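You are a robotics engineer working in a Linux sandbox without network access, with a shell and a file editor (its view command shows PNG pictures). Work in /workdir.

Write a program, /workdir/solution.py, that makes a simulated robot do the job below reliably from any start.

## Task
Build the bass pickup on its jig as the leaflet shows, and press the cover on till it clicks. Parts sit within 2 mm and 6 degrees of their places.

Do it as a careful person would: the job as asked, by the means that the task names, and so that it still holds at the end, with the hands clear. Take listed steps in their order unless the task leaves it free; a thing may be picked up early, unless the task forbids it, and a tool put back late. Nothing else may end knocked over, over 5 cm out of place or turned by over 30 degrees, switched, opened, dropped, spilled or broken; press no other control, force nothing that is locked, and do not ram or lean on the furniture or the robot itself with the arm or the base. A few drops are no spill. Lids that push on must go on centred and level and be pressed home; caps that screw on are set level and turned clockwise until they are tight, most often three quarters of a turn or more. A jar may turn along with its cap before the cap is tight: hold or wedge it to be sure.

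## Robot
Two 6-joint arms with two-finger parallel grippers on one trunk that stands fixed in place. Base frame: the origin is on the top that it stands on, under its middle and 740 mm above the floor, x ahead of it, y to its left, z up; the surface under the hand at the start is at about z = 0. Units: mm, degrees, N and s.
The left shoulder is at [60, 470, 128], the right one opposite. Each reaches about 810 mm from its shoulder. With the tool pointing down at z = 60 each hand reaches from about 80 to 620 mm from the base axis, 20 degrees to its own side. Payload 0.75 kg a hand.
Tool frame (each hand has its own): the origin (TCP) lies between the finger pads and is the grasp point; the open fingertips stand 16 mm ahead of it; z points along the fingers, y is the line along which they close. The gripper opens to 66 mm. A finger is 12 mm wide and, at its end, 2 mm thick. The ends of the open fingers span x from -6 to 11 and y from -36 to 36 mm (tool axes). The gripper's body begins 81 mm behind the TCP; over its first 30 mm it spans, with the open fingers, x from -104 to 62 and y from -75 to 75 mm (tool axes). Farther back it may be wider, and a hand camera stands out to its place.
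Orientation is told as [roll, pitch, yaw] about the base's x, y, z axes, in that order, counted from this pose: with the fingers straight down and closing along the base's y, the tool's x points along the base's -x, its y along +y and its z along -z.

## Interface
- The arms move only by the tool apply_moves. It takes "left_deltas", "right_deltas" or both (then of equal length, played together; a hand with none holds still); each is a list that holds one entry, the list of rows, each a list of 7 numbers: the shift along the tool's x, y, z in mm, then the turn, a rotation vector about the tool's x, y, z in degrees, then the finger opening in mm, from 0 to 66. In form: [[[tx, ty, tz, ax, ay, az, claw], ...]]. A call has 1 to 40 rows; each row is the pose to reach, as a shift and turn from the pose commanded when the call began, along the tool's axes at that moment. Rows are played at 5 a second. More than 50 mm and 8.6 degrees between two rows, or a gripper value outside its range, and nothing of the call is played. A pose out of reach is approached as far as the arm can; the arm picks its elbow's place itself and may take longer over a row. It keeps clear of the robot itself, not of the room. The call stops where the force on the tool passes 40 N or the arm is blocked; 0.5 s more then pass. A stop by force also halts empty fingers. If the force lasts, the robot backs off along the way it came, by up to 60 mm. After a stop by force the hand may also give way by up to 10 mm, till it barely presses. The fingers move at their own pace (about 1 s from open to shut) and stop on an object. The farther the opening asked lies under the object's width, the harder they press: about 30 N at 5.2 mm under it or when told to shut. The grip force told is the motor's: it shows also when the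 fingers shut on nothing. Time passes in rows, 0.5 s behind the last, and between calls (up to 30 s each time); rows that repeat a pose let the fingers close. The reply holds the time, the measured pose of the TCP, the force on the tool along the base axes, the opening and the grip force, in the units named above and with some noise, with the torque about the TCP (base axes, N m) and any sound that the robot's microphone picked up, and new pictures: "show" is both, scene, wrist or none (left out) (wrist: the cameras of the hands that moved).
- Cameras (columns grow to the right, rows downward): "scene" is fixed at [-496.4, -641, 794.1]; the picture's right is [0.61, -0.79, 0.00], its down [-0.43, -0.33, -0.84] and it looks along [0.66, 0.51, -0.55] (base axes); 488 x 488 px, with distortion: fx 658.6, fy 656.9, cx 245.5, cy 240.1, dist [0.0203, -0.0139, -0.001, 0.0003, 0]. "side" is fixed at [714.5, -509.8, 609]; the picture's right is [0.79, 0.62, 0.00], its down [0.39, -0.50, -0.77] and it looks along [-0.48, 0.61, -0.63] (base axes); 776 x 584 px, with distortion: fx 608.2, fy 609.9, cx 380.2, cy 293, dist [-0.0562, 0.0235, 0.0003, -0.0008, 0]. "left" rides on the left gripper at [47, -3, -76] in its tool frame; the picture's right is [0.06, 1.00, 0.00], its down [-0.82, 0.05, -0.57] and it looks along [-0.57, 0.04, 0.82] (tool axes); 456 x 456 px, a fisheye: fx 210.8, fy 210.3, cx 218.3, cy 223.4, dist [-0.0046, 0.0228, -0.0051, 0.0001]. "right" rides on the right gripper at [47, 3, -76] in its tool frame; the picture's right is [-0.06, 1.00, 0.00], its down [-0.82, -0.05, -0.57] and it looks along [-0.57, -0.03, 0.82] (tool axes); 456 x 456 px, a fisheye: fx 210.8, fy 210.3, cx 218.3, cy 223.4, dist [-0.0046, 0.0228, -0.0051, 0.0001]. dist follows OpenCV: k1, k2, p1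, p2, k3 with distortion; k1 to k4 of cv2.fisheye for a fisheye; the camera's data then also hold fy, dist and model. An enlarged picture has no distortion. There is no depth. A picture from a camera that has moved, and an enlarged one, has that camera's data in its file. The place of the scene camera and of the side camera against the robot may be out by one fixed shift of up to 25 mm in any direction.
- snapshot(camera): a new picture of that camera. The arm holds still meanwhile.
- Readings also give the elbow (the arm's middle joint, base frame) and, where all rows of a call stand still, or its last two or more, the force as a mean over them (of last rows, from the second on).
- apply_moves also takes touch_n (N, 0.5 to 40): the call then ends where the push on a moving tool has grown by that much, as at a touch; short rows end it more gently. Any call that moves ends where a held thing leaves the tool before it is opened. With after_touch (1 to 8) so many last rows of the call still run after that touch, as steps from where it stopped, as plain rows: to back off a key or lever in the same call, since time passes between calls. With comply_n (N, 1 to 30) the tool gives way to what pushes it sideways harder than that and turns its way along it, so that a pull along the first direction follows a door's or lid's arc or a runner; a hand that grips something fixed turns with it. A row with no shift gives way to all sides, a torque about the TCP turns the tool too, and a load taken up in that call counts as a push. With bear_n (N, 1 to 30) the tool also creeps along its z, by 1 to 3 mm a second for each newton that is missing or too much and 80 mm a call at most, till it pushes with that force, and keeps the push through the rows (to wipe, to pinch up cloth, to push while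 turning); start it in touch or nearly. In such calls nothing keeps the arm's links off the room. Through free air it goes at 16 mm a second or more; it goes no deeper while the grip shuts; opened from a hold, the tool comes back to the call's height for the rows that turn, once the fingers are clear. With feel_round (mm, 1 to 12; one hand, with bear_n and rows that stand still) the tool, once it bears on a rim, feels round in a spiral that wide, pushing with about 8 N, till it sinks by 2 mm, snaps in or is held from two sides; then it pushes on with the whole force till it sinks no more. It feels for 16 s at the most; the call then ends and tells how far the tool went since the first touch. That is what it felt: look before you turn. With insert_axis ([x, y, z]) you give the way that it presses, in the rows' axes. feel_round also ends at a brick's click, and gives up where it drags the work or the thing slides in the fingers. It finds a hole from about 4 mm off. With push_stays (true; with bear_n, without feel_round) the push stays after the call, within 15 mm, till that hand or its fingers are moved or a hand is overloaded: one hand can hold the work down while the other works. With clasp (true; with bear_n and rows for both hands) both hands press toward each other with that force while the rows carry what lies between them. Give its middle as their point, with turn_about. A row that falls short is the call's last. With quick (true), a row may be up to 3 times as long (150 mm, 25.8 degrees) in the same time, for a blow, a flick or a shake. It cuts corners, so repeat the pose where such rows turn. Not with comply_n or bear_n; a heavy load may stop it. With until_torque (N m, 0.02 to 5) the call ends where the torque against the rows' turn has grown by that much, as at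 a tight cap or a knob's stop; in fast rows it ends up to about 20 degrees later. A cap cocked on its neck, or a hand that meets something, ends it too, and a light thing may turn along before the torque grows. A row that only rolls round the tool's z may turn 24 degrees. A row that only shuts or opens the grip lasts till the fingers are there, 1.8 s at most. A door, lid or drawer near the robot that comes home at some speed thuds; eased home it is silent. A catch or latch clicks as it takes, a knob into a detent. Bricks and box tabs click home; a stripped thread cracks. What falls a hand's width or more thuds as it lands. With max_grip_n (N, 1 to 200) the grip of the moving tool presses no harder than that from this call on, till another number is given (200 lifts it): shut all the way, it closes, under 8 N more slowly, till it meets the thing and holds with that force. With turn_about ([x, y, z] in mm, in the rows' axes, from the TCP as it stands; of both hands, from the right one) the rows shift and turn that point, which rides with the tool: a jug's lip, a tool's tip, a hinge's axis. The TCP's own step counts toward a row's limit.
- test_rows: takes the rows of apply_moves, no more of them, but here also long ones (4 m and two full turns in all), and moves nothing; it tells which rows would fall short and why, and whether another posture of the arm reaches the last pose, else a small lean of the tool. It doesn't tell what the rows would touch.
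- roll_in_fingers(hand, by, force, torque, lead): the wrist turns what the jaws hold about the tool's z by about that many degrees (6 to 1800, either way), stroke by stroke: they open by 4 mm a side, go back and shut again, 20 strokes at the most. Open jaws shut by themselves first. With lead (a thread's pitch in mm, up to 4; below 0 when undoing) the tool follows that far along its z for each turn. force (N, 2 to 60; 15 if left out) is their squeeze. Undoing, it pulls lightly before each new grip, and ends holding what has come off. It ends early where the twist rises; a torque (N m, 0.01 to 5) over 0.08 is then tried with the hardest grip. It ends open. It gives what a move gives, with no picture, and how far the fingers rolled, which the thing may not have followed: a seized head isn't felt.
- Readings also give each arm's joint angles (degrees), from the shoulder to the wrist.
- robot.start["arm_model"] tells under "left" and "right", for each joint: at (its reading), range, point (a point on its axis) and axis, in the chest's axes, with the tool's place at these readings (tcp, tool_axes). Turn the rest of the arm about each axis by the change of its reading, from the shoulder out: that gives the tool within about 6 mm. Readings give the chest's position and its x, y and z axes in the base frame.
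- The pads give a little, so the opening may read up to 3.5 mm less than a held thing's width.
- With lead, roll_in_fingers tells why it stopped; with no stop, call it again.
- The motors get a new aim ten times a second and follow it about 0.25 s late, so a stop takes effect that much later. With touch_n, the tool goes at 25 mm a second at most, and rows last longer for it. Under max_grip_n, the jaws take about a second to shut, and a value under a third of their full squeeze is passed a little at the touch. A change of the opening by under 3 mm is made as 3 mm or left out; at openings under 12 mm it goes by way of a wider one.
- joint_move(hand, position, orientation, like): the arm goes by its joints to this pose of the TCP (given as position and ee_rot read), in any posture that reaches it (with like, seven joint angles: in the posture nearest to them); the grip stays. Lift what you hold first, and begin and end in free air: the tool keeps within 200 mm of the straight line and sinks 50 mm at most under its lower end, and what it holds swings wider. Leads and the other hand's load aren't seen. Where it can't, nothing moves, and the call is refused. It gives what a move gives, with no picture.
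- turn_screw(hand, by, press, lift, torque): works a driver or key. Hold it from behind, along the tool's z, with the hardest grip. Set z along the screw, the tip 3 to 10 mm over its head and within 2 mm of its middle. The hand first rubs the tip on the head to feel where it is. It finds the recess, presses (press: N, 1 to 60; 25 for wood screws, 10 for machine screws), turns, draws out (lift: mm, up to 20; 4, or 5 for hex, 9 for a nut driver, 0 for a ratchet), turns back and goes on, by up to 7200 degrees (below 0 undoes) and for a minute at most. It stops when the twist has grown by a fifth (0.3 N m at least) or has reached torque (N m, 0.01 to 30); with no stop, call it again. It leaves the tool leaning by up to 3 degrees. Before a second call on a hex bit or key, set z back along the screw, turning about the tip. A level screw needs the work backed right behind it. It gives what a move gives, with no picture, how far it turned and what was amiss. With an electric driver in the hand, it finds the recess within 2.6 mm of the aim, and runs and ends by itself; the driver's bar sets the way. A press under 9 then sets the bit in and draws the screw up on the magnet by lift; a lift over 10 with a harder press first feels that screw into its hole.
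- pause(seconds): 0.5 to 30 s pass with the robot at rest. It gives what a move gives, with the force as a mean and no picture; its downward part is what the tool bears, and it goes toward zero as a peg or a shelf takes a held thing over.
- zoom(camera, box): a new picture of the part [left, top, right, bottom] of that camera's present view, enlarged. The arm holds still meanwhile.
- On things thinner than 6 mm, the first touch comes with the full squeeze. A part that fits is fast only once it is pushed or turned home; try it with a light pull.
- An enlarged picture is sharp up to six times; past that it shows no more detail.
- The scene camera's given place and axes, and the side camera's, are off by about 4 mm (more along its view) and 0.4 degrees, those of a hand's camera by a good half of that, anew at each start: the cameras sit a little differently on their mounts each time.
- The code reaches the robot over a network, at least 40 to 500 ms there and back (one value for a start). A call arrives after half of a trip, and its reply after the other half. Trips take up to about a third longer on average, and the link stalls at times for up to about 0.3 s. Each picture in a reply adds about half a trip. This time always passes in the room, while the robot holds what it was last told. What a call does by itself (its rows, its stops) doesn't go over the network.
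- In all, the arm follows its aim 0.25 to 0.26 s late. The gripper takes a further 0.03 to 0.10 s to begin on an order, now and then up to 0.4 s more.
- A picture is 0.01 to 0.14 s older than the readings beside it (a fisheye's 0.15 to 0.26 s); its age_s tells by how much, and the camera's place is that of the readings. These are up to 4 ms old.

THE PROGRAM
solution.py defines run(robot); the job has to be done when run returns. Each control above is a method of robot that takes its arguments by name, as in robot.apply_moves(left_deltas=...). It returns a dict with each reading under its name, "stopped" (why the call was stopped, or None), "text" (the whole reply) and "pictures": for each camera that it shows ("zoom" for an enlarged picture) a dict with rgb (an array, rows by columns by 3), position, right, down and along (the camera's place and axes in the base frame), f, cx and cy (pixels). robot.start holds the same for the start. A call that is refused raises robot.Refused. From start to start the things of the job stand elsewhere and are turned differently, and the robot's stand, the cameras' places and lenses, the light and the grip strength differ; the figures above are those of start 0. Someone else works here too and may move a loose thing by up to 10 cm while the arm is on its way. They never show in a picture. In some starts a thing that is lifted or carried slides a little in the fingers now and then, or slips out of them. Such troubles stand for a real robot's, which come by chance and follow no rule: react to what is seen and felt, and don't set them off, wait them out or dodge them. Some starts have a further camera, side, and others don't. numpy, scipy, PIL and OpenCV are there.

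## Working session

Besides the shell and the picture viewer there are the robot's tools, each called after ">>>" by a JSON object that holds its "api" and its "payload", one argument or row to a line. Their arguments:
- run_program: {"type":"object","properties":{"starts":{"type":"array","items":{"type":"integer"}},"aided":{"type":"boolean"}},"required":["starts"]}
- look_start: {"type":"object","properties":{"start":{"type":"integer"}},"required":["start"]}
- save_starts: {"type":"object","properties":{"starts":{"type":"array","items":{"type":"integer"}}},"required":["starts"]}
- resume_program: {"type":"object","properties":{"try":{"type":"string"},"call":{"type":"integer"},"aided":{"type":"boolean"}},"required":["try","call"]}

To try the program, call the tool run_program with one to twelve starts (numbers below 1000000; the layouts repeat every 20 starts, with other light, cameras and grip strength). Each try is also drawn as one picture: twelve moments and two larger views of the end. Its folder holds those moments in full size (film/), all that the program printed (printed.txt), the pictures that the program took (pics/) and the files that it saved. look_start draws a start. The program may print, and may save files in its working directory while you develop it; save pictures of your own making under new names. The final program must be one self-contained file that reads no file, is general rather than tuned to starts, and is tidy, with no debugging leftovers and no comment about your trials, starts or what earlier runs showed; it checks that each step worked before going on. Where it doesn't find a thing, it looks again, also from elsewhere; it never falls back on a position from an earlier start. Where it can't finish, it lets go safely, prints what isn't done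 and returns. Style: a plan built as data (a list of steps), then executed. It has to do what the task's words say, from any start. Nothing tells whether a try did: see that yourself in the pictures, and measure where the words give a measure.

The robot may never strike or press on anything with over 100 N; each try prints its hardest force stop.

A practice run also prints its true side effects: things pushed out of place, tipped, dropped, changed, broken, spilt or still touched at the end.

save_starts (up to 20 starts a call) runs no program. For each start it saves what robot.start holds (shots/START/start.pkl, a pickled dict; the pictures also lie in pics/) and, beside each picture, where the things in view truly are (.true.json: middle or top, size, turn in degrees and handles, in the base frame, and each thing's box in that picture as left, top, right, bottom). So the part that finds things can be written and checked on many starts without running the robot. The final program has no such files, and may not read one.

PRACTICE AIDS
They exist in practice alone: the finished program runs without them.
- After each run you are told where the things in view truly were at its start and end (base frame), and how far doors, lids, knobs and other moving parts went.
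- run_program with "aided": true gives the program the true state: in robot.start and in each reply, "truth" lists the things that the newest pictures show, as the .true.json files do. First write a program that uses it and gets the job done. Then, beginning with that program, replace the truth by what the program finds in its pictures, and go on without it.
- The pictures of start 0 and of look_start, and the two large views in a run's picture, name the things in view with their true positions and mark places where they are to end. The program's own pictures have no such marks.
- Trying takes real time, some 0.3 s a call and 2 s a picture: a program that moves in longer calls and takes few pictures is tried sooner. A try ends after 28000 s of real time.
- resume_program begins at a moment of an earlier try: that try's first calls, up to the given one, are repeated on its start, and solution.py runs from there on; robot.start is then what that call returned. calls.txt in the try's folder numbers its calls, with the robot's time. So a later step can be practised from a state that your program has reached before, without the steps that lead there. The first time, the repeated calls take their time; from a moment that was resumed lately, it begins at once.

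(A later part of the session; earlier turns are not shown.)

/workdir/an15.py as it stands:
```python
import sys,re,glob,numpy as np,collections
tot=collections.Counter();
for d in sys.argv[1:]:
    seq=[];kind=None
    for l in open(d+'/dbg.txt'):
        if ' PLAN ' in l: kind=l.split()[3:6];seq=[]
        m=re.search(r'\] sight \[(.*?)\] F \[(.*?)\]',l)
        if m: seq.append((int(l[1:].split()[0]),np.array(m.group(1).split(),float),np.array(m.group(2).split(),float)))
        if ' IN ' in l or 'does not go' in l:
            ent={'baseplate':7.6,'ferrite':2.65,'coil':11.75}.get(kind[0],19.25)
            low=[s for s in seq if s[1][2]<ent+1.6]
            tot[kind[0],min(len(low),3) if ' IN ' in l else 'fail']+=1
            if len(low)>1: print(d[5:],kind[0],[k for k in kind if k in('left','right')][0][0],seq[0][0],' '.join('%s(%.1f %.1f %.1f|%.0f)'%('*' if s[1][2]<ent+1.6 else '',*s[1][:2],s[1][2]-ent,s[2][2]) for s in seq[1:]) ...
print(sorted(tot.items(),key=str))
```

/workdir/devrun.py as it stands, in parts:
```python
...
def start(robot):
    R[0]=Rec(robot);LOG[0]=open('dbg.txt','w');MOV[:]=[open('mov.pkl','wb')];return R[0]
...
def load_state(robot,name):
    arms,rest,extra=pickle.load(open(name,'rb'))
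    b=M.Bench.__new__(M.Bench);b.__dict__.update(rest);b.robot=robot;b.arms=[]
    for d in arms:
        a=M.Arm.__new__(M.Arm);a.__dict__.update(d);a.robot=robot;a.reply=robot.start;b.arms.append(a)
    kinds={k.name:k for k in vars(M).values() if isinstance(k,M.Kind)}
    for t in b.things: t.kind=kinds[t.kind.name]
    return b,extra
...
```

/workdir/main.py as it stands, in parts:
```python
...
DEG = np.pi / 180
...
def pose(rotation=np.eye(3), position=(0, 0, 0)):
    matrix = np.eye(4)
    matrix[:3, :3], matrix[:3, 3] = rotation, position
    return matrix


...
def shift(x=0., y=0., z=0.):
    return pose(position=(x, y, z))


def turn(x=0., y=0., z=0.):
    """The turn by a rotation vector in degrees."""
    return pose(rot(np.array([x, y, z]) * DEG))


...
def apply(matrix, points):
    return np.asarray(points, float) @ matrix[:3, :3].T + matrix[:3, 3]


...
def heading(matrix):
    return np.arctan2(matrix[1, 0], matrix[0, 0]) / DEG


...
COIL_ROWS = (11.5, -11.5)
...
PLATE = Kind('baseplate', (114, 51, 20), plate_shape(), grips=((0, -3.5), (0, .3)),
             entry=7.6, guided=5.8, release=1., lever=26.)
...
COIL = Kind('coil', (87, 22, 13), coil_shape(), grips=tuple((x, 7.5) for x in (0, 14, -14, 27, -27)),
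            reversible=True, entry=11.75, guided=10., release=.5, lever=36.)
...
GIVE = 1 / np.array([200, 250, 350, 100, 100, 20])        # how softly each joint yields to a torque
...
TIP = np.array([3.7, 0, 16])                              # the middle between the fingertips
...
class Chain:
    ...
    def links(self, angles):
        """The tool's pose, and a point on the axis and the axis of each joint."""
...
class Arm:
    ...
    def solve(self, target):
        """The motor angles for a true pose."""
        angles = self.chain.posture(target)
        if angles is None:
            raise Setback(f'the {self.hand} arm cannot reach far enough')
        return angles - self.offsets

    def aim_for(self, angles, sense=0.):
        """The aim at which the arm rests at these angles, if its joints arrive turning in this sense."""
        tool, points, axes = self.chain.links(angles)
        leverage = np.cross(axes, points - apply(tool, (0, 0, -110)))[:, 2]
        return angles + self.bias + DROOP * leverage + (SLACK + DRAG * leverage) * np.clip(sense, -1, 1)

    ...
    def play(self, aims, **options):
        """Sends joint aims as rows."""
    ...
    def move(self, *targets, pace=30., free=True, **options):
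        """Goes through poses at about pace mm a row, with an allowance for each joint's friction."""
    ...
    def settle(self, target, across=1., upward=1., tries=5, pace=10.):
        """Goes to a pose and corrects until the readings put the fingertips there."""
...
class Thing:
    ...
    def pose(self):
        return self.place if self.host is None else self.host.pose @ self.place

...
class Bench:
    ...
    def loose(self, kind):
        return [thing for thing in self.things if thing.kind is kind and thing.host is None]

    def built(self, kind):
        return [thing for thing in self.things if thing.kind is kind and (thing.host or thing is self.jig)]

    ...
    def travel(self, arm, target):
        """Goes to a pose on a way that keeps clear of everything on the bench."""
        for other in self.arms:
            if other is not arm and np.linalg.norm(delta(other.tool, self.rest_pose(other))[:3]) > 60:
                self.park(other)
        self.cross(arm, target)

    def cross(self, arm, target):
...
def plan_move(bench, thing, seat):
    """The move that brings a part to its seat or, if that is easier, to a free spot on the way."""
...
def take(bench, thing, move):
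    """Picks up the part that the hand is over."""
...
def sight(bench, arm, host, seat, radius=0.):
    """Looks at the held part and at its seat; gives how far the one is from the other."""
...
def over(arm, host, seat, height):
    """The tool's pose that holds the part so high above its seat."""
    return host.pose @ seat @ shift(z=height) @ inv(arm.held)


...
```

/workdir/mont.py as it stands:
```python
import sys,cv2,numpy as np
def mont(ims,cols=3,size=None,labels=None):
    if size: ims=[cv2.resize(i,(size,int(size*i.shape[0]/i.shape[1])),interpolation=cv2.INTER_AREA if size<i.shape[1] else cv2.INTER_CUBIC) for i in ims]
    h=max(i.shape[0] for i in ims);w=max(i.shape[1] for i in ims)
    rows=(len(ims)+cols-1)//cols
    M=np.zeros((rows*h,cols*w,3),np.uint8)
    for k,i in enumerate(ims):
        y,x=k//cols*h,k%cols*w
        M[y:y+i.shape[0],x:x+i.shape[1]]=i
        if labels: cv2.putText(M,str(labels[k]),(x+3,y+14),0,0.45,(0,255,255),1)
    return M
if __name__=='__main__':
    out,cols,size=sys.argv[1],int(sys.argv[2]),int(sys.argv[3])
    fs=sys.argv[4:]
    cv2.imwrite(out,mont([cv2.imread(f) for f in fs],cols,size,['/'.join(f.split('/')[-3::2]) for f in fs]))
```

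```bash
cd /workdir; python an15.py runs/023* runs/021_start{22,26,33,16,14} | cut -c1-330; grep -h "CHECK ferr" runs/023*/dbg.txt | cut -c1-90; grep -h "CHECK coil" runs/023*/dbg.txt | awk '{print $0}' | cut -c1-90 | awk -F'[][]' '{split($4,a," "); if (a[3]>1) print}'; grep -h "CHECK pole" runs/023*/dbg.txt | awk -F'[][]' '{split($4,a," "); if (a[3]>1.5 || a[3]<-1) print}'; grep -h "CHECK cover" runs/023*/dbg.txt; grep -h "press" runs/023*/dbg.txt | grep snap; grep -B7 -A4 "did not get the pole" runs/023_start48/dbg.txt | grep -v -E "  work|  host" | cut -c1-170
```

```text
023_start17 baseplate l 123 (-0.9 0.4 3.3|2) *(-2.5 0.8 0.3|7) *(-0.2 0.3 -6.5|-1) IN
023_start17 coil l 191 (0.8 0.1 3.2|-1) *(1.3 -1.1 -1.0|8) *(0.9 -0.4 -1.1|1) *(-0.2 0.8 -1.3|2) *(-0.2 0.6 -1.6|5) (0.2 -0.1 3.4|-6) *(1.4 -1.1 -1.1|8) *(0.7 0.5 -1.2|1) *(0.4 0.6 -1.2|2) *(0.5 -0.0 -1.3|3) (-0.5 -0.2 3.9|0) *(1.0 -0.1 -0.9|6) *(1.1 -0.0 -0.9|2) *(0.3 0.4 -1.0|3) *(-0.5 0.5 -1.3|4) (-0.0 0.2 4.1|-7) *(1.0 0.8 -
023_start17 pole r 247 (-0.7 0.7 6.3|0) *(0.1 0.8 0.3|3) *(-1.7 -0.2 -7.7|-0) IN
023_start17 pole r 398 (0.4 0.5 5.6|0) *(2.6 0.2 -0.3|8) *(-1.6 -0.1 -8.5|-1) IN
023_start19 baseplate l 122 (-1.3 0.1 3.4|2) *(-2.0 -0.2 0.6|11) *(-0.2 -0.0 -5.7|-2) IN
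023_start19 pole r 480 (0.4 1.5 5.3|-2) (0.7 1.3 3.6|-0) *(0.4 1.1 -0.9|6) *(2.2 -0.1 -5.4|-1) IN
023_start21 coil r 192 (-0.4 1.0 2.8|2) *(0.8 -0.3 -1.0|3) *(-0.1 0.1 -4.6|0) IN
023_start21 pole r 256 (0.1 -0.4 4.1|-5) *(2.6 -0.9 -0.7|2) *(-0.8 -0.0 -2.9|-2) IN
023_start21 pole r 351 (-1.2 -1.4 4.4|-5) (-0.2 0.5 2.6|1) *(2.5 -1.6 0.1|6) *(-0.3 -0.1 -6.0|1) IN
023_start24 pole l 208 (-0.6 -0.1 5.2|-2) *(-0.6 -0.3 -0.5|12) *(-1.5 0.3 -6.2|-2) IN
023_start24 pole r 297 (0.5 -0.7 5.1|-1) *(1.0 -0.3 -0.9|9) *(-0.6 0.4 -6.7|0) IN
023_start24 pole r 321 (-0.3 -0.4 3.6|1) *(-0.5 0.1 -0.5|12) *(-1.7 0.1 -7.0|-2) IN
023_start24 cover l 388 (-0.4 -0.4 4.0|3) *(-1.1 -0.8 -1.7|12) *(-0.6 0.3 -6.0|-0) IN
023_start27 cover l 410 (-1.8 -1.6 4.8|-3) (-1.2 -1.7 4.2|-1) (-1.2 -1.6 4.3|-1) *(-1.1 0.1 -1.7|4) *(-0.7 -1.3 -4.1|-2) IN
023_start35 coil r 193 (-0.5 -1.3 3.1|-4) *(-3.0 -1.4 0.6|2) *(-2.5 -0.3 -0.3|5) *(0.1 0.1 -5.3|-3) IN
023_start35 pole r 304 (0.5 1.1 4.6|-1) *(0.3 0.6 -0.7|9) *(-0.1 0.0 -6.8|0) IN
023_start35 pole r 329 (-0.8 -1.6 4.4|3) (-1.8 -1.2 4.4|-0) (-2.0 0.0 4.0|-0) *(-2.2 0.1 0.8|12) *(-2.1 0.6 -6.6|-1) IN
023_start35 pole r 355 (-0.7 1.0 3.9|1) *(-3.4 1.5 1.0|8) *(-2.1 0.1 -4.2|-3) IN
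023_start38 pole l 268 (0.8 1.1 4.1|-1) *(0.2 2.3 0.9|1) *(0.1 2.2 1.1|5) *(-1.8 -0.3 -6.7|0) IN
023_start38 pole r 299 (-1.3 -0.1 4.8|1) *(-1.1 0.5 0.9|5) *(-2.4 -0.1 -6.3|-3) IN
023_start48 ferrite l 145 (-1.6 0.2 3.3|3) (-0.3 -0.2 4.0|0) *(-1.0 -0.5 0.0|8) *(0.1 0.0 -0.5|1) IN
023_start48 coil r 234 (-1.1 0.6 4.9|-1) *(-2.5 1.0 -0.1|11) *(-0.4 0.3 -5.8|-0) IN
023_start48 pole r 325 (-0.6 0.0 3.8|1) *(-0.7 0.5 -1.1|4) *(-0.9 0.4 -4.6|1) IN
023_start48 pole r 375 (0.4 2.3 4.1|0) (1.3 1.3 4.2|-2) (1.5 1.0 4.2|-0) *(-0.1 2.2 0.4|9) *(-0.3 -0.4 -4.9|1) IN
021_start22 pole r 361 (-1.0 -0.7 2.8|-0) *(-1.2 -0.0 -1.4|5) *(-0.9 0.4 -6.3|0) IN
021_start22 pole r 384 (2.1 0.6 2.4|-0) (1.5 0.3 3.5|-0) (1.3 2.3 4.5|-3) *(-1.6 0.2 0.6|4) *(-2.6 0.1 -4.4|-3) IN
021_start22 pole r 416 (0.0 1.1 3.3|2) *(-1.8 0.1 0.4|-0) *(-1.8 0.3 -6.5|3) IN
021_start26 coil r 172 (-0.5 0.8 4.0|-1) *(0.8 -1.0 -1.1|1) *(-0.3 0.1 -5.9|-1) IN
021_start26 pole l 313 (-2.1 0.2 3.8|1) (-1.5 1.4 5.1|-2) (-1.5 1.3 4.4|-2) *(-3.5 1.1 -0.5|10) *(-1.1 -0.2 -5.3|-0) IN
021_start33 coil r 189 (0.4 0.7 4.5|-0) *(0.6 0.4 -1.5|7) *(-0.3 -0.1 -4.8|-0) IN
021_start33 pole r 235 (0.1 -0.0 3.5|0) *(-1.1 -0.0 1.2|9) *(-1.6 -0.2 -6.8|-1) IN
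021_start33 pole r 259 (-1.1 -0.0 4.2|-0) *(-1.5 0.1 -0.7|4) *(-0.9 0.2 -7.9|-2) IN
021_start33 pole r 309 (0.7 -0.3 5.0|3) *(-0.3 -0.0 -0.7|9) *(-1.2 -0.0 -5.6|-0) IN
021_start16 ferrite l 145 (1.1 -1.2 4.3|-4) (1.0 -0.9 3.3|-2) *(0.6 -1.5 -0.5|9) *(1.1 -0.3 -2.8|4) IN
021_start16 pole r 316 (0.6 0.5 3.7|-2) *(0.0 0.7 -1.2|9) *(-0.8 0.0 -7.0|1) IN
021_start14 pole r 217 (-1.8 -0.6 4.8|-4) (-1.5 -0.7 5.3|-1) (-1.1 -0.4 4.6|0) *(-3.5 -0.3 0.8|12) *(-2.2 0.1 -8.4|-1) IN
021_start14 pole r 345 (-0.4 -0.4 3.0|-5) *(0.6 -0.6 -0.9|8) *(-1.5 0.6 -5.8|-4) IN
021_start14 pole l 423 (0.6 0.6 3.8|-1) *(-2.2 -0.7 -0.2|4) *(-0.3 0.6 -7.6|-1) IN
021_start14 cover l 445 (1.4 1.0 4.1|3) (0.9 1.0 3.5|-1) *(0.4 1.2 -1.1|8) *(1.6 1.1 -6.4|-3) IN
[(('baseplate', 1), 11), (('baseplate', 2), 2), (('coil', 1), 20), (('coil', 2), 4), (('coil', 3), 2), (('cover', 1), 10), (('cover', 2), 3), (('ferrite', 1), 11), (('ferrite', 2), 2), (('pole', 1), 78), (('pole', 2), 25), (('pole', 3), 1)]
[158 348s] CHECK ferrite bar 0.73 [-0.98 -0.32 -0.18 -1.59  0.32  0.1 ]
[158 387s] CHECK ferrite bar 0.75 [-1.22 -0.35 -0.9   4.12  0.67 -0.49]
[168 407s] CHECK ferrite bar 0.82 [ 1.22 -0.13 -0.56  3.9  -0.24 -0.11]
[157 322s] CHECK ferrite bar 0.85 [-0.06 -0.16  0.09  1.88  0.1  -0.04]
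[150 367s] CHECK ferrite bar 0.78 [ 0.02 -0.05 -0.47 -1.82 -0.11  0.06]
[158 310s] CHECK ferrite bar 0.86 [ 1.2   0.31 -0.17  4.03 -0.1   0.05]
[168 329s] CHECK ferrite bar 0.84 [ 1.26  0.52  0.26  1.86 -0.24  0.19]
[156 345s] CHECK ferrite bar 0.84 [ 0.08 -0.18 -0.41 -2.74  0.18 -0.11]
[158 324s] CHECK ferrite bar 0.85 [-0.96 -0.17 -0.31  4.1  -0.18  0.13]
[168 343s] CHECK ferrite bar 0.81 [-1.23 -0.06 -0.2   1.55  0.08 -0.07]
[161 331s] CHECK ferrite bar 0.92 [ 0.74  0.1  -0.15  3.32 -0.06 -0.04]
[434 919s] CHECK cover 0.96 [ 0.32 -0.17  1.01  0.03  0.23 -0.2 ]
[521 1165s] CHECK cover 0.93 [ 0.32 -0.59  1.23  0.08 -0.27  0.77]
[471 888s] CHECK cover 0.93 [ 0.22  0.16  1.2   0.12 -0.25 -0.11]
[400 936s] CHECK cover 0.97 [-0.37  0.2   1.04  0.11  0.13  0.66]
[428 805s] CHECK cover 0.96 [-0.45  0.32  1.03  0.04 -0.16  0.13]
[410 850s] CHECK cover 0.92 [-0.06 -0.09  1.19 -0.23  0.2  -0.16]
[419 827s] CHECK cover 0.92 [ 0.45 -0.23  1.29 -0.19 -0.23  0.78]
[560 1110s] CHECK cover 0.92 [ 0.22 -0.07  0.96  0.04 -0.01 -0.19]
[447 943s] press 26 [ 0.76  0.32 -0.3 ] [-3.6  6.2 20.3] snap
[530 1183s] press 20 [-0.2  -1.3   0.06] [-1.5  5.6 20.8] snap
[479 904s] press 14 [ 1.9  -1.6   0.49] [ 0.1  0.9 11.1] snap
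[407 952s] press 11 [ 0.05 -0.98 -0.1 ] [-1.2  2.8 15. ] snap
[438 822s] press 17 [ 0.99 -1.9   0.01] [ 0.8  0.5 15.1] snap
[419 868s] press 20 [ 0.31 -0.61 -0.3 ] [-2.   8.1 19.4] snap
[430 846s] press 26 [-0.55  0.1  -0.14] [-7.3  9.4 21.7] snap
[572 1130s] press 26 [-0.03 -0.53 -0.43] [-3.8  6.7 21. ] snap
[469 902s] CHECK pole 0.77 [ 0.02 -0.06  0.62  0.17  0.06 -0.  ]
[469 902s] DONE pole 3 in coil 2
[469 902s] PLAN pole right cost 94.4 final False tool [  0.   0. -15.   0.  45.   0.] open 19.5 from [ 228.   -312.      4.75] to [180. -90.   0.]
[472 923s] measure pole 0.69 [-0.48 -1.35  1.46 -0.9   0.16 -0.  ]
[480 936s] at grasp [-2.52 -0.25 -1.73 -0.14 -0.32 -0.14]
[480 936s] closed 19.5 [-2.52 -0.25 -1.73 -0.14 -0.32 -0.14]
[481 938s] SETBACK pole 4 in coil 2 the fingers did not get the pole
[482 941s] PLAN pole right cost 94.84 final False tool [  0.   0. -15.   0.  90.   0.] open 19.5 from [ 226.83 -310.54    4.3 ] to [ 108.5  -150.      4.75]
[484 956s] measure pole 0.71 [-0.07  1.13  1.39  0.1   0.09  0.  ]
[489 964s] at grasp [ 0.31  0.07  0.64 -0.2   0.05  0.03]
[490 966s] closed 8.0 [ 0.43 -0.34  0.25 -0.1   0.15  0.03]
```

```bash
cd /workdir && grep -v -E "found" runs/023_start17/dbg.txt | awk -F'[[ ]' '$2>=180 && $2<=240' | grep -v -E "work|host" | cut -c1-120; ls runs/023_start17/o0{19,20,21,22,23}*; python mont.py v/a.png 3 450 runs/023_start17/o0{195,201,209,217}_sight.jpg
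```

```text
[180 396s] CHECK coil 0.74 [ 0.26  0.1  -0.01  0.98 -0.15  0.01]
[180 396s] DONE coil 1 on its pins
[180 396s] PLAN coil left cost 22.88 final True tool [ 27.    0.   -7.5   0.  -30.    0. ] open 32 from [ 324.46 -156.61
[183 410s] measure coil 0.91 [-0.79  4.59 -2.27  1.47  0.29  0.43]
[186 416s] at grasp [-0.57  0.65 -0.27 -0.16  0.11 -0.08]
[187 418s] closed 21.4 [-1.23  0.28  0.7   0.03 -0.3  -0.11]
[191 424s]  held 0.91 [ 0.69 -0.16  2.64 -0.07 -0.34 -0.69] f 502.7
[191 424s] sight [ 2.49  1.62 29.95 -0.09  0.46 -0.34] F [ 1.3 -1.3  3.7]
[195 430s]  held 0.9 [-0.08  0.02  0.06 -0.05  0.01  0.03] f 568.3
[195 430s] sight [ 0.75  0.11 14.93  0.2  -0.24  0.26] F [-2.9  7.5 -0.9]
[197 433s]  held 0.91 [-0.03  0.04 -0.04  0.11  0.1   0.01] f 587.9
[197 433s] sight [ 1.33 -1.13 10.79  0.17 -0.51 -0.19] F [ 0.5 -1.6  8.4]
[199 440s]  held 0.92 [ 0.    0.01 -0.03 -0.04  0.04  0.04] f 586.1
[199 440s] sight [ 0.92 -0.41 10.65 -0.08 -0.03 -0.23] F [ 0.8 -1.3  1.2]
[201 448s]  held 0.91 [ 0.02 -0.03  0.03 -0.17 -0.07  0.04] f 586.1
[201 448s] sight [-0.24  0.82 10.43 -0.35 -0.37  0.13] F [0.3 1.3 2.1]
[203 455s]  held 0.92 [-0.01  0.    0.21 -0.03 -0.33  0.04] f 583.4
[203 455s] sight [-0.24  0.56 10.13  0.09 -0.16 -0.01] F [-2.4  3.6  5. ]
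[205 457s]  held 0.9 [ 0.05  0.03 -0.02  0.15 -0.02 -0.02] f 566.6
[205 457s] sight [ 0.21 -0.13 15.14 -0.2  -0.04  0.18] F [ 0.5  0.2 -6.3]
[207 460s]  held 0.91 [-0.02  0.03 -0.02  0.02  0.07  0.03] f 585.7
[207 460s] sight [ 1.4  -1.06 10.7  -0.16 -0.26  0.03] F [-0.1 -0.5  8.5]
[209 467s]  held 0.91 [-0.01 -0.    0.01 -0.09  0.02  0.04] f 584.8
[209 467s] sight [ 0.67  0.53 10.59 -0.09  0.1   0.13] F [ 1.9 -4.   1.1]
[211 474s]  held 0.9 [-0.01 -0.02  0.03 -0.   -0.08  0.02] f 583.9
[211 474s] sight [ 0.38  0.61 10.53 -0.09  0.21  0.48] F [ 0.9 -1.9  1.5]
[213 482s]  held 0.91 [-0.01  0.01  0.02 -0.11 -0.02  0.04] f 584.3
[213 482s] sight [ 0.45 -0.02 10.48 -0.09  0.27  0.33] F [ 1.1 -2.2  3. ]
[216 485s]  held 0.9 [ 0.05  0.05 -0.03  0.19 -0.01 -0.01] f 570.9
[216 485s] sight [-0.52 -0.18 15.62 -0.23 -0.33  0.15] F [0.9 0.9 0. ]
[218 487s]  held 0.91 [-0.02  0.01  0.01  0.01  0.01  0.01] f 588.4
[218 487s] sight [ 1.02 -0.05 10.88  0.05 -0.71 -0.11] F [-0.1  0.1  6.4]
[220 495s]  held 0.91 [ 0.03 -0.01  0.06 -0.1  -0.12  0.05] f 583.4
[220 495s] sight [ 1.13 -0.01 10.84 -0.04 -0.41  0.16] F [ 1.1 -3.3  2. ]
[222 502s]  held 0.9 [ 0.02  0.02  0.03  0.06 -0.07  0.02] f 583.0
[222 502s] sight [ 0.27  0.43 10.73  0.41  0.08  0.28] F [ 1.3 -1.3  2.9]
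[224 510s]  held 0.92 [-0.04  0.02  0.06 -0.   -0.06  0.02] f 581.6
[224 510s] sight [-0.46  0.47 10.42 -0.31 -0.05  0.12] F [ 0.1 -2.7  3.5]
[226 511s]  held 0.9 [ 0.04 -0.   -0.03 -0.04 -0.01  0.  ] f 564.0
[226 511s] sight [-0.04  0.2  15.89 -0.26 -0.04  0.05] F [ 1.1  0.7 -6.7]
[228 514s]  held 0.89 [-0.04 -0.01  0.03 -0.09  0.05  0.02] f 581.6
[228 514s] sight [ 0.98  0.85 10.42  0.05 -0.36  0.13] F [-0.6  0.3  9.1]
[230 521s]  held 0.92 [-0.03 -0.1  -0.03 -0.16  0.05 -0.07] f 579.3
[230 521s] sight [ 0.6   0.4   9.65  0.15  0.69 -0.15] F [ 0.3 -0.8  0.4]
[230 521s] IN coil
[230 521s] release 7.5
[236 531s] CHECK coil 0.87 [-0.02  0.19 -0.34  0.17  0.13  0.04]
[236 531s] DONE coil 2 on its pins
[236 531s] PLAN pole right cost 2.99 final True tool [  0.   0. -15.   0. -10.   0.] open 19.5 from [ 295.  -109.    17.
[239 544s] measure pole 0.73 [-0.03  0.07  0.27 -0.05 -0.01  0.  ]
runs/023_start17/o0191_sight.jpg
runs/023_start17/o0195_sight.jpg
runs/023_start17/o0197_sight.jpg
runs/023_start17/o0199_sight.jpg
runs/023_start17/o0201_sight.jpg
runs/023_start17/o0203_sight.jpg
runs/023_start17/o0205_sight.jpg
runs/023_start17/o0207_sight.jpg
runs/023_start17/o0209_sight.jpg
runs/023_start17/o0211_sight.jpg
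runs/023_start17/o0213_sight.jpg
runs/023_start17/o0216_sight.jpg
runs/023_start17/o0218_sight.jpg
runs/023_start17/o0220_sight.jpg
runs/023_start17/o0222_sight.jpg
runs/023_start17/o0224_sight.jpg
runs/023_start17/o0226_sight.jpg
runs/023_start17/o0228_sight.jpg
runs/023_start17/o0230_sight.jpg
runs/023_start17/o0236_check0.jpg
runs/023_start17/o0239_measure.jpg[ WARN:0@0.031] global loadsave.cpp:275 findDecoder imread_('runs/023_start17/o0217_sight.jpg'): can't open/read file: check file path/integrity
Traceback (most recent call last):
  File "/workdir/mont.py", line 15, in <module>
    cv2.imwrite(out,mont([cv2.imread(f) for f in fs],cols,size,['/'.join(f.split('/')[-3::2]) for f in fs]))
                    ~~~~^^^^^^^^^^^^^^^^^^^^^^^^^^^^^^^^^^^^^^^^^^^^^^^^^^^^^^^^^^^^^^^^^^^^^^^^^^^^^^^^^^^
  File "/workdir/mont.py", line 3, in mont
    if size: ims=[cv2.resize(i,(size,int(size*i.shape[0]/i.shape[1])),interpolation=cv2.INTER_AREA if size<i.shape[1] else cv2.INTER_CUBIC) for i in ims]
                                              ^^^^^^^
AttributeError: 'NoneType' object has no attribute 'shape'
```

View /workdir/v/a.png

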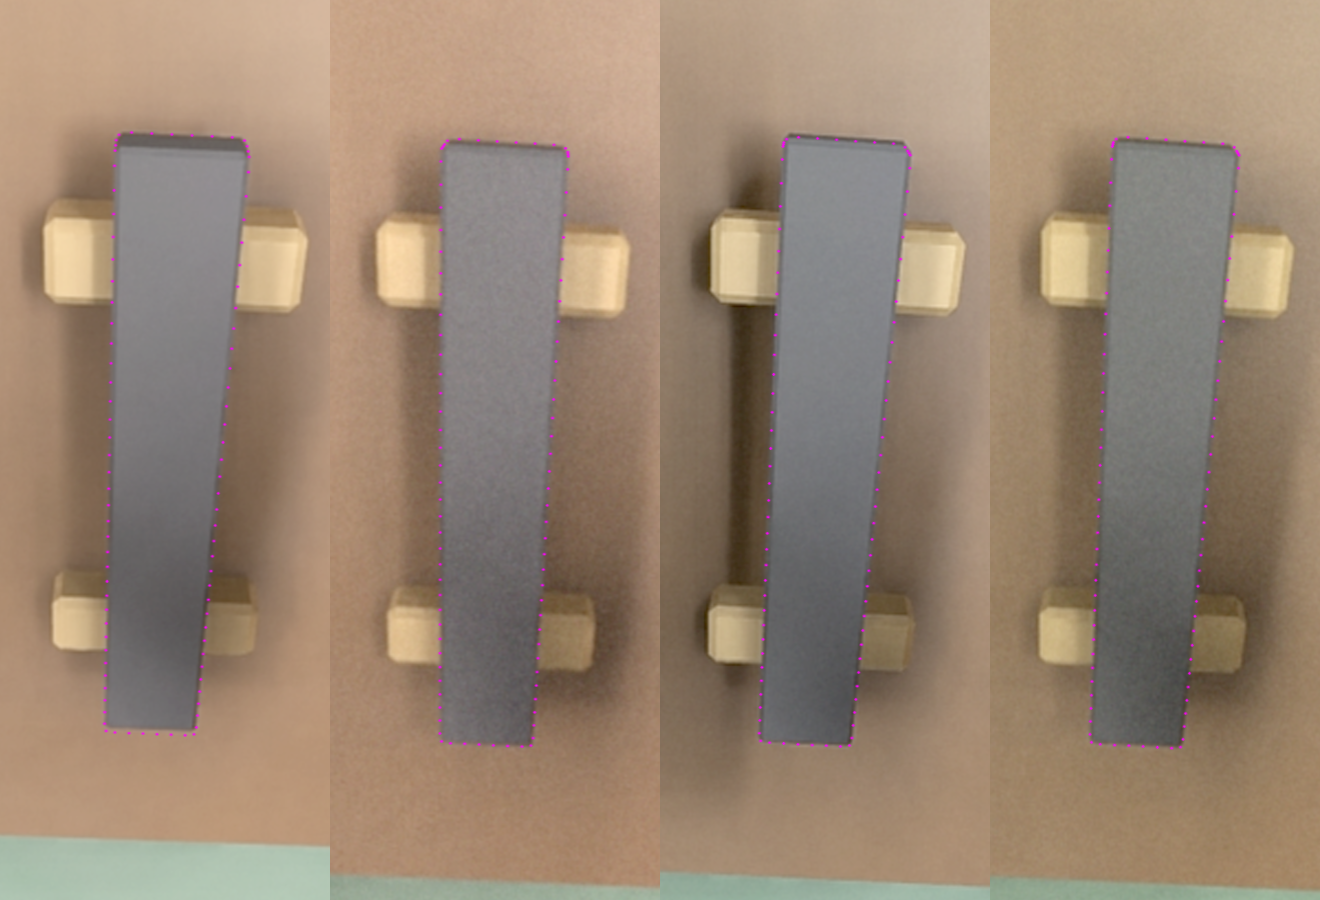

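```bash
cd /workdir && cat > solution.py <<'E'
import sys
sys.path.insert(0,'/workdir')
from devrun import *
from main import *
def run(robot):
    r=start(robot)
    b,_=load_state(r,'/workdir/runs/023_start17/s0183_take.pkl')
    host=b.built(PLATE)[0];seat=shift(0,COIL_ROWS[1],8.25)
    th=b.loose(COIL)[0];move=plan_move(b,th,host.pose@seat);arm=move.hold.arm;th.pose=move.start
    take(b,th,move);seat=seat@turn(z=heading(inv(host.pose@seat)@move.goal))
    b.travel(arm,over(arm,host,seat,28));sight(b,arm,host,seat,10)
    off=shift(0,0,0);s2=seat@shift(0,-3*np.sign(seat[1,1]))@shift(0,0,0)
    sgn=np.sign((host.pose@seat)[:3,1]@host.pose[:3,1])
    s2=seat@shift(0,-3.5*sgn)
    for depth,rad in ((3,1.3),(6,.7),(6,1.3),(6,2),(10,1.3),(4,2)):
        arm.settle(over(arm,host,s2,COIL.entry+4),1,1.5,3);o=sight(b,arm,host,s2)
        centre=over(arm,host,s2,COIL.entry);middle=arm.solve(centre)
        tool,points,axes=arm.chain.links(middle);levers=np.cross(axes,apply(tool,TIP)-points)[:,2];pr=-depth*GIVE*levers/(GIVE@levers**2)
        sp=rad*np.exp(np.arange(25)*30j*DEG)
        path=[*np.linspace(arm.angles,middle,4),*(arm.solve(shift(z.real,z.imag)@centre) for z in sp)]
        aims=[arm.aim_for(a,(a-c)/(.02*DEG))+pr*min(i/3,1) for i,(c,a) in enumerate(zip(path,path[1:]),1)]
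        arm.play(aims[:16]);P=[arm.tip-apply(centre,TIP)];F=[arm.force]
        for k in range(16,28,2): arm.play(aims[k:k+2]);P.append(arm.tip-apply(centre,TIP));F.append(arm.force)
        P=np.array(P);print('depth',depth,'r',rad,'mean',P[1:].mean(0),'std',P[1:].std(0)*1.414,'F',np.mean(F,0));print(P.T)
    arm.settle(over(arm,host,s2,COIL.entry+14),1,1.5,1)
E
```

```text
(no output)
```

>>> {"api": "resume_program", "payload": {
  "try": "023_start17",
  "call": 183
}}

```text
start 17: the program ran to its end; ended at 512 s after 70 calls; force stops 0; side effects: pu coil0 is still touched; picture: runs/024_start17/film.png
truly, at the start (base frame, mm): pickup jig middle [348.0, 23.0, 17.0], turned -33.0 degrees; brass baseplate middle [266.0, 231.0, 26.0], turned -81.0 degrees; ferrite bar middle [325.0, 241.0, 19.0], turned -81.0 degrees; copper coil middle [322.0, -158.0, 21.0], turned -92.0 degrees; copper coil middle [403.0, -137.0, 21.0], turned -21.0 degrees; steel pole middle [198.0, -85.0, 12.0], turned -40.0 degrees; steel pole middle [193.0, -198.0, 12.0], turned -72.0 degrees; steel pole middle [247.0, -256.0, 12.0], turned 33.0 degrees; steel pole middle [205.0, -239.0, 12.0], turned 130.0 degrees; steel pole middle [292.0, -111.0, 18.0], turned -90.0 degrees; steel pole middle [309.0, -251.0, 12.0], turned 156.0 degrees; steel pole middle [292.0, -183.0, 18.0], turned -90.0 degrees; steel pole middle [337.0, -247.0, 12.0], turned 39.0 degrees; pickup cover middle [413.0, 274.0, 19.0], turned -92.0 degrees; shell board middle [320.0, 240.0, 8.0], turned -81.0 degrees; pole block middle [320.0, -165.0, 7.0], turned -90.0 degrees
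truly, at the end (base frame, mm): pickup jig middle [348.0, 23.0, 17.0], turned -33.0 degrees; brass baseplate middle [348.0, 23.0, 36.0], turned -33.0 degrees; ferrite bar middle [349.0, 22.0, 31.0], turned 147.0 degrees; copper coil middle [357.0, 35.0, 66.0], turned -33.0 degrees; copper coil middle [342.0, 13.0, 41.0], turned 147.0 degrees; steel pole middle [198.0, -85.0, 12.0], turned -40.0 degrees; steel pole middle [193.0, -198.0, 12.0], turned -72.0 degrees; steel pole middle [247.0, -256.0, 12.0], turned 33.0 degrees; steel pole middle [205.0, -239.0, 12.0], turned 130.0 degrees; steel pole middle [292.0, -111.0, 18.0], turned -90.0 degrees; steel pole middle [309.0, -251.0, 12.0], turned 156.0 degrees; steel pole middle [292.0, -183.0, 18.0], turned -90.0 degrees; steel pole middle [337.0, -247.0, 12.0], turned 39.0 degrees; pickup cover middle [413.0, 274.0, 19.0], turned -92.0 degrees; shell board middle [320.0, 240.0, 8.0], turned -81.0 degrees; pickup leaflet middle [564.0, 50.0, 133.0], turned -90.0 degrees
depth 3 r 1.3 mean [0.66 0.06 0.17] std [0.76 1.53 0.08] F [ 0.17 -1.61  0.63]
[[ 0.33  0.62 -0.35  0.57  0.62  1.2   1.32]
 [-0.89  0.25  1.94  0.82 -0.81 -1.19 -0.65]
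 [ 0.06  0.25  0.25  0.12  0.13  0.13  0.13]]
depth 6 r 0.7 mean [0.36 0.26 0.04] std [0.27 0.87 0.12] F [ 0.56 -2.07  2.39]
[[ 0.41  0.4   0.2   0.08  0.34  0.71  0.41]
 [-0.25  0.48  1.22  0.67  0.11 -0.45 -0.51]
 [-0.03 -0.03  0.16  0.18 -0.   -0.03 -0.01]]
depth 6 r 1.3 mean [ 1.11 -0.09  0.96] std [1.12 1.36 0.14] F [ 0.29 -1.47  2.76]
[[ 0.27  0.87  0.06  0.26  1.44  2.28  1.75]
 [-1.04  0.01  1.27  0.93 -0.57 -1.54 -0.65]
 [ 0.73  1.06  0.94  0.86  0.93  1.12  0.85]]
depth 6 r 2 mean [0.61 0.36 1.03] std [0.77 1.55 0.11] F [ 0.3  -0.86  3.61]
[[ 1.5   1.06 -0.2  -0.1   0.84  1.16  0.89]
 [-1.19  0.76  1.71  1.48 -0.03 -1.5  -0.25]
 [ 1.03  1.14  1.03  1.09  0.89  1.01  1.02]]
depth 10 r 1.3 mean [ 1.08 -0.67  0.87] std [0.29 0.58 0.16] F [ 0.66 -0.84  5.16]
[[ 1.44  0.93  0.92  0.9   1.25  1.46  1.  ]
 [-1.36 -0.45 -0.33 -0.13 -0.92 -1.32 -0.88]
 [ 1.    1.    0.99  0.97  0.74  0.74  0.79]]
depth 4 r 2 mean [ 0.1  -0.61  1.03] std [0.82 2.29 0.08] F [ 0.27 -1.51  1.71]
[[ 1.09  0.34 -0.74 -0.68  0.47  0.54  0.67]
 [-1.47 -0.04  1.56  1.24 -1.88 -2.34 -2.22]
 [ 1.1   1.12  1.04  1.07  0.97  0.97  1.  ]]
```

```bash
cd /workdir; ls; wc -l src/*.py; cat build.py; cat wrapper.py
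```

```text
__pycache__
an1.py
an10.py
an11.py
an12.py
an13.py
an14.py
an15.py
an16.py
an17.py
an18.py
an19.py
an2.py
an2.txt
an20.py
an3.py
an4.py
an5.py
an6.py
an7.py
an8.py
an9.py
build.py
cal_008_start16_left.pkl
cal_008_start16_right.pkl
cal_008_start1_left.pkl
cal_008_start1_right.pkl
cam.py
det.py
det1.py
det2.py
det3.py
det4.py
dev.py
devrun.py
ed.py
exp_full.py
fit.py
fits.pkl
geo.py
kin.py
lay.py
lg.sh
main.py
mont.py
pics
plan0.py
plan1.py
plan2.py
plan3.py
plan4.py
plan5.py
plan6.py
plot.py
rep.py
replay.py
runs
shots
solution.py
src
src_018
src_020
src_ctx3
start0
v
which
wrapper.py
   77 src/a_geometry.py
  210 src/b_shapes.py
  167 src/c_vision.py
  248 src/d_arm.py
   67 src/e_finding.py
  205 src/f_bench.py
  105 src/g_calibration.py
  190 src/h_survey.py
  152 src/i_handling.py
  158 src/j_taking.py
  190 src/k_seating.py
   96 src/l_job.py
 1865 total
import glob
parts=[open(f).read().strip('\n') for f in sorted(glob.glob('/workdir/src/*.py'))]
open('/workdir/main.py','w').write('\n\n\n'.join(parts)+'\n')
import sys
sys.path.insert(0,'/workdir')
from devrun import *
def run(robot):
    M.run(start(robot))
```

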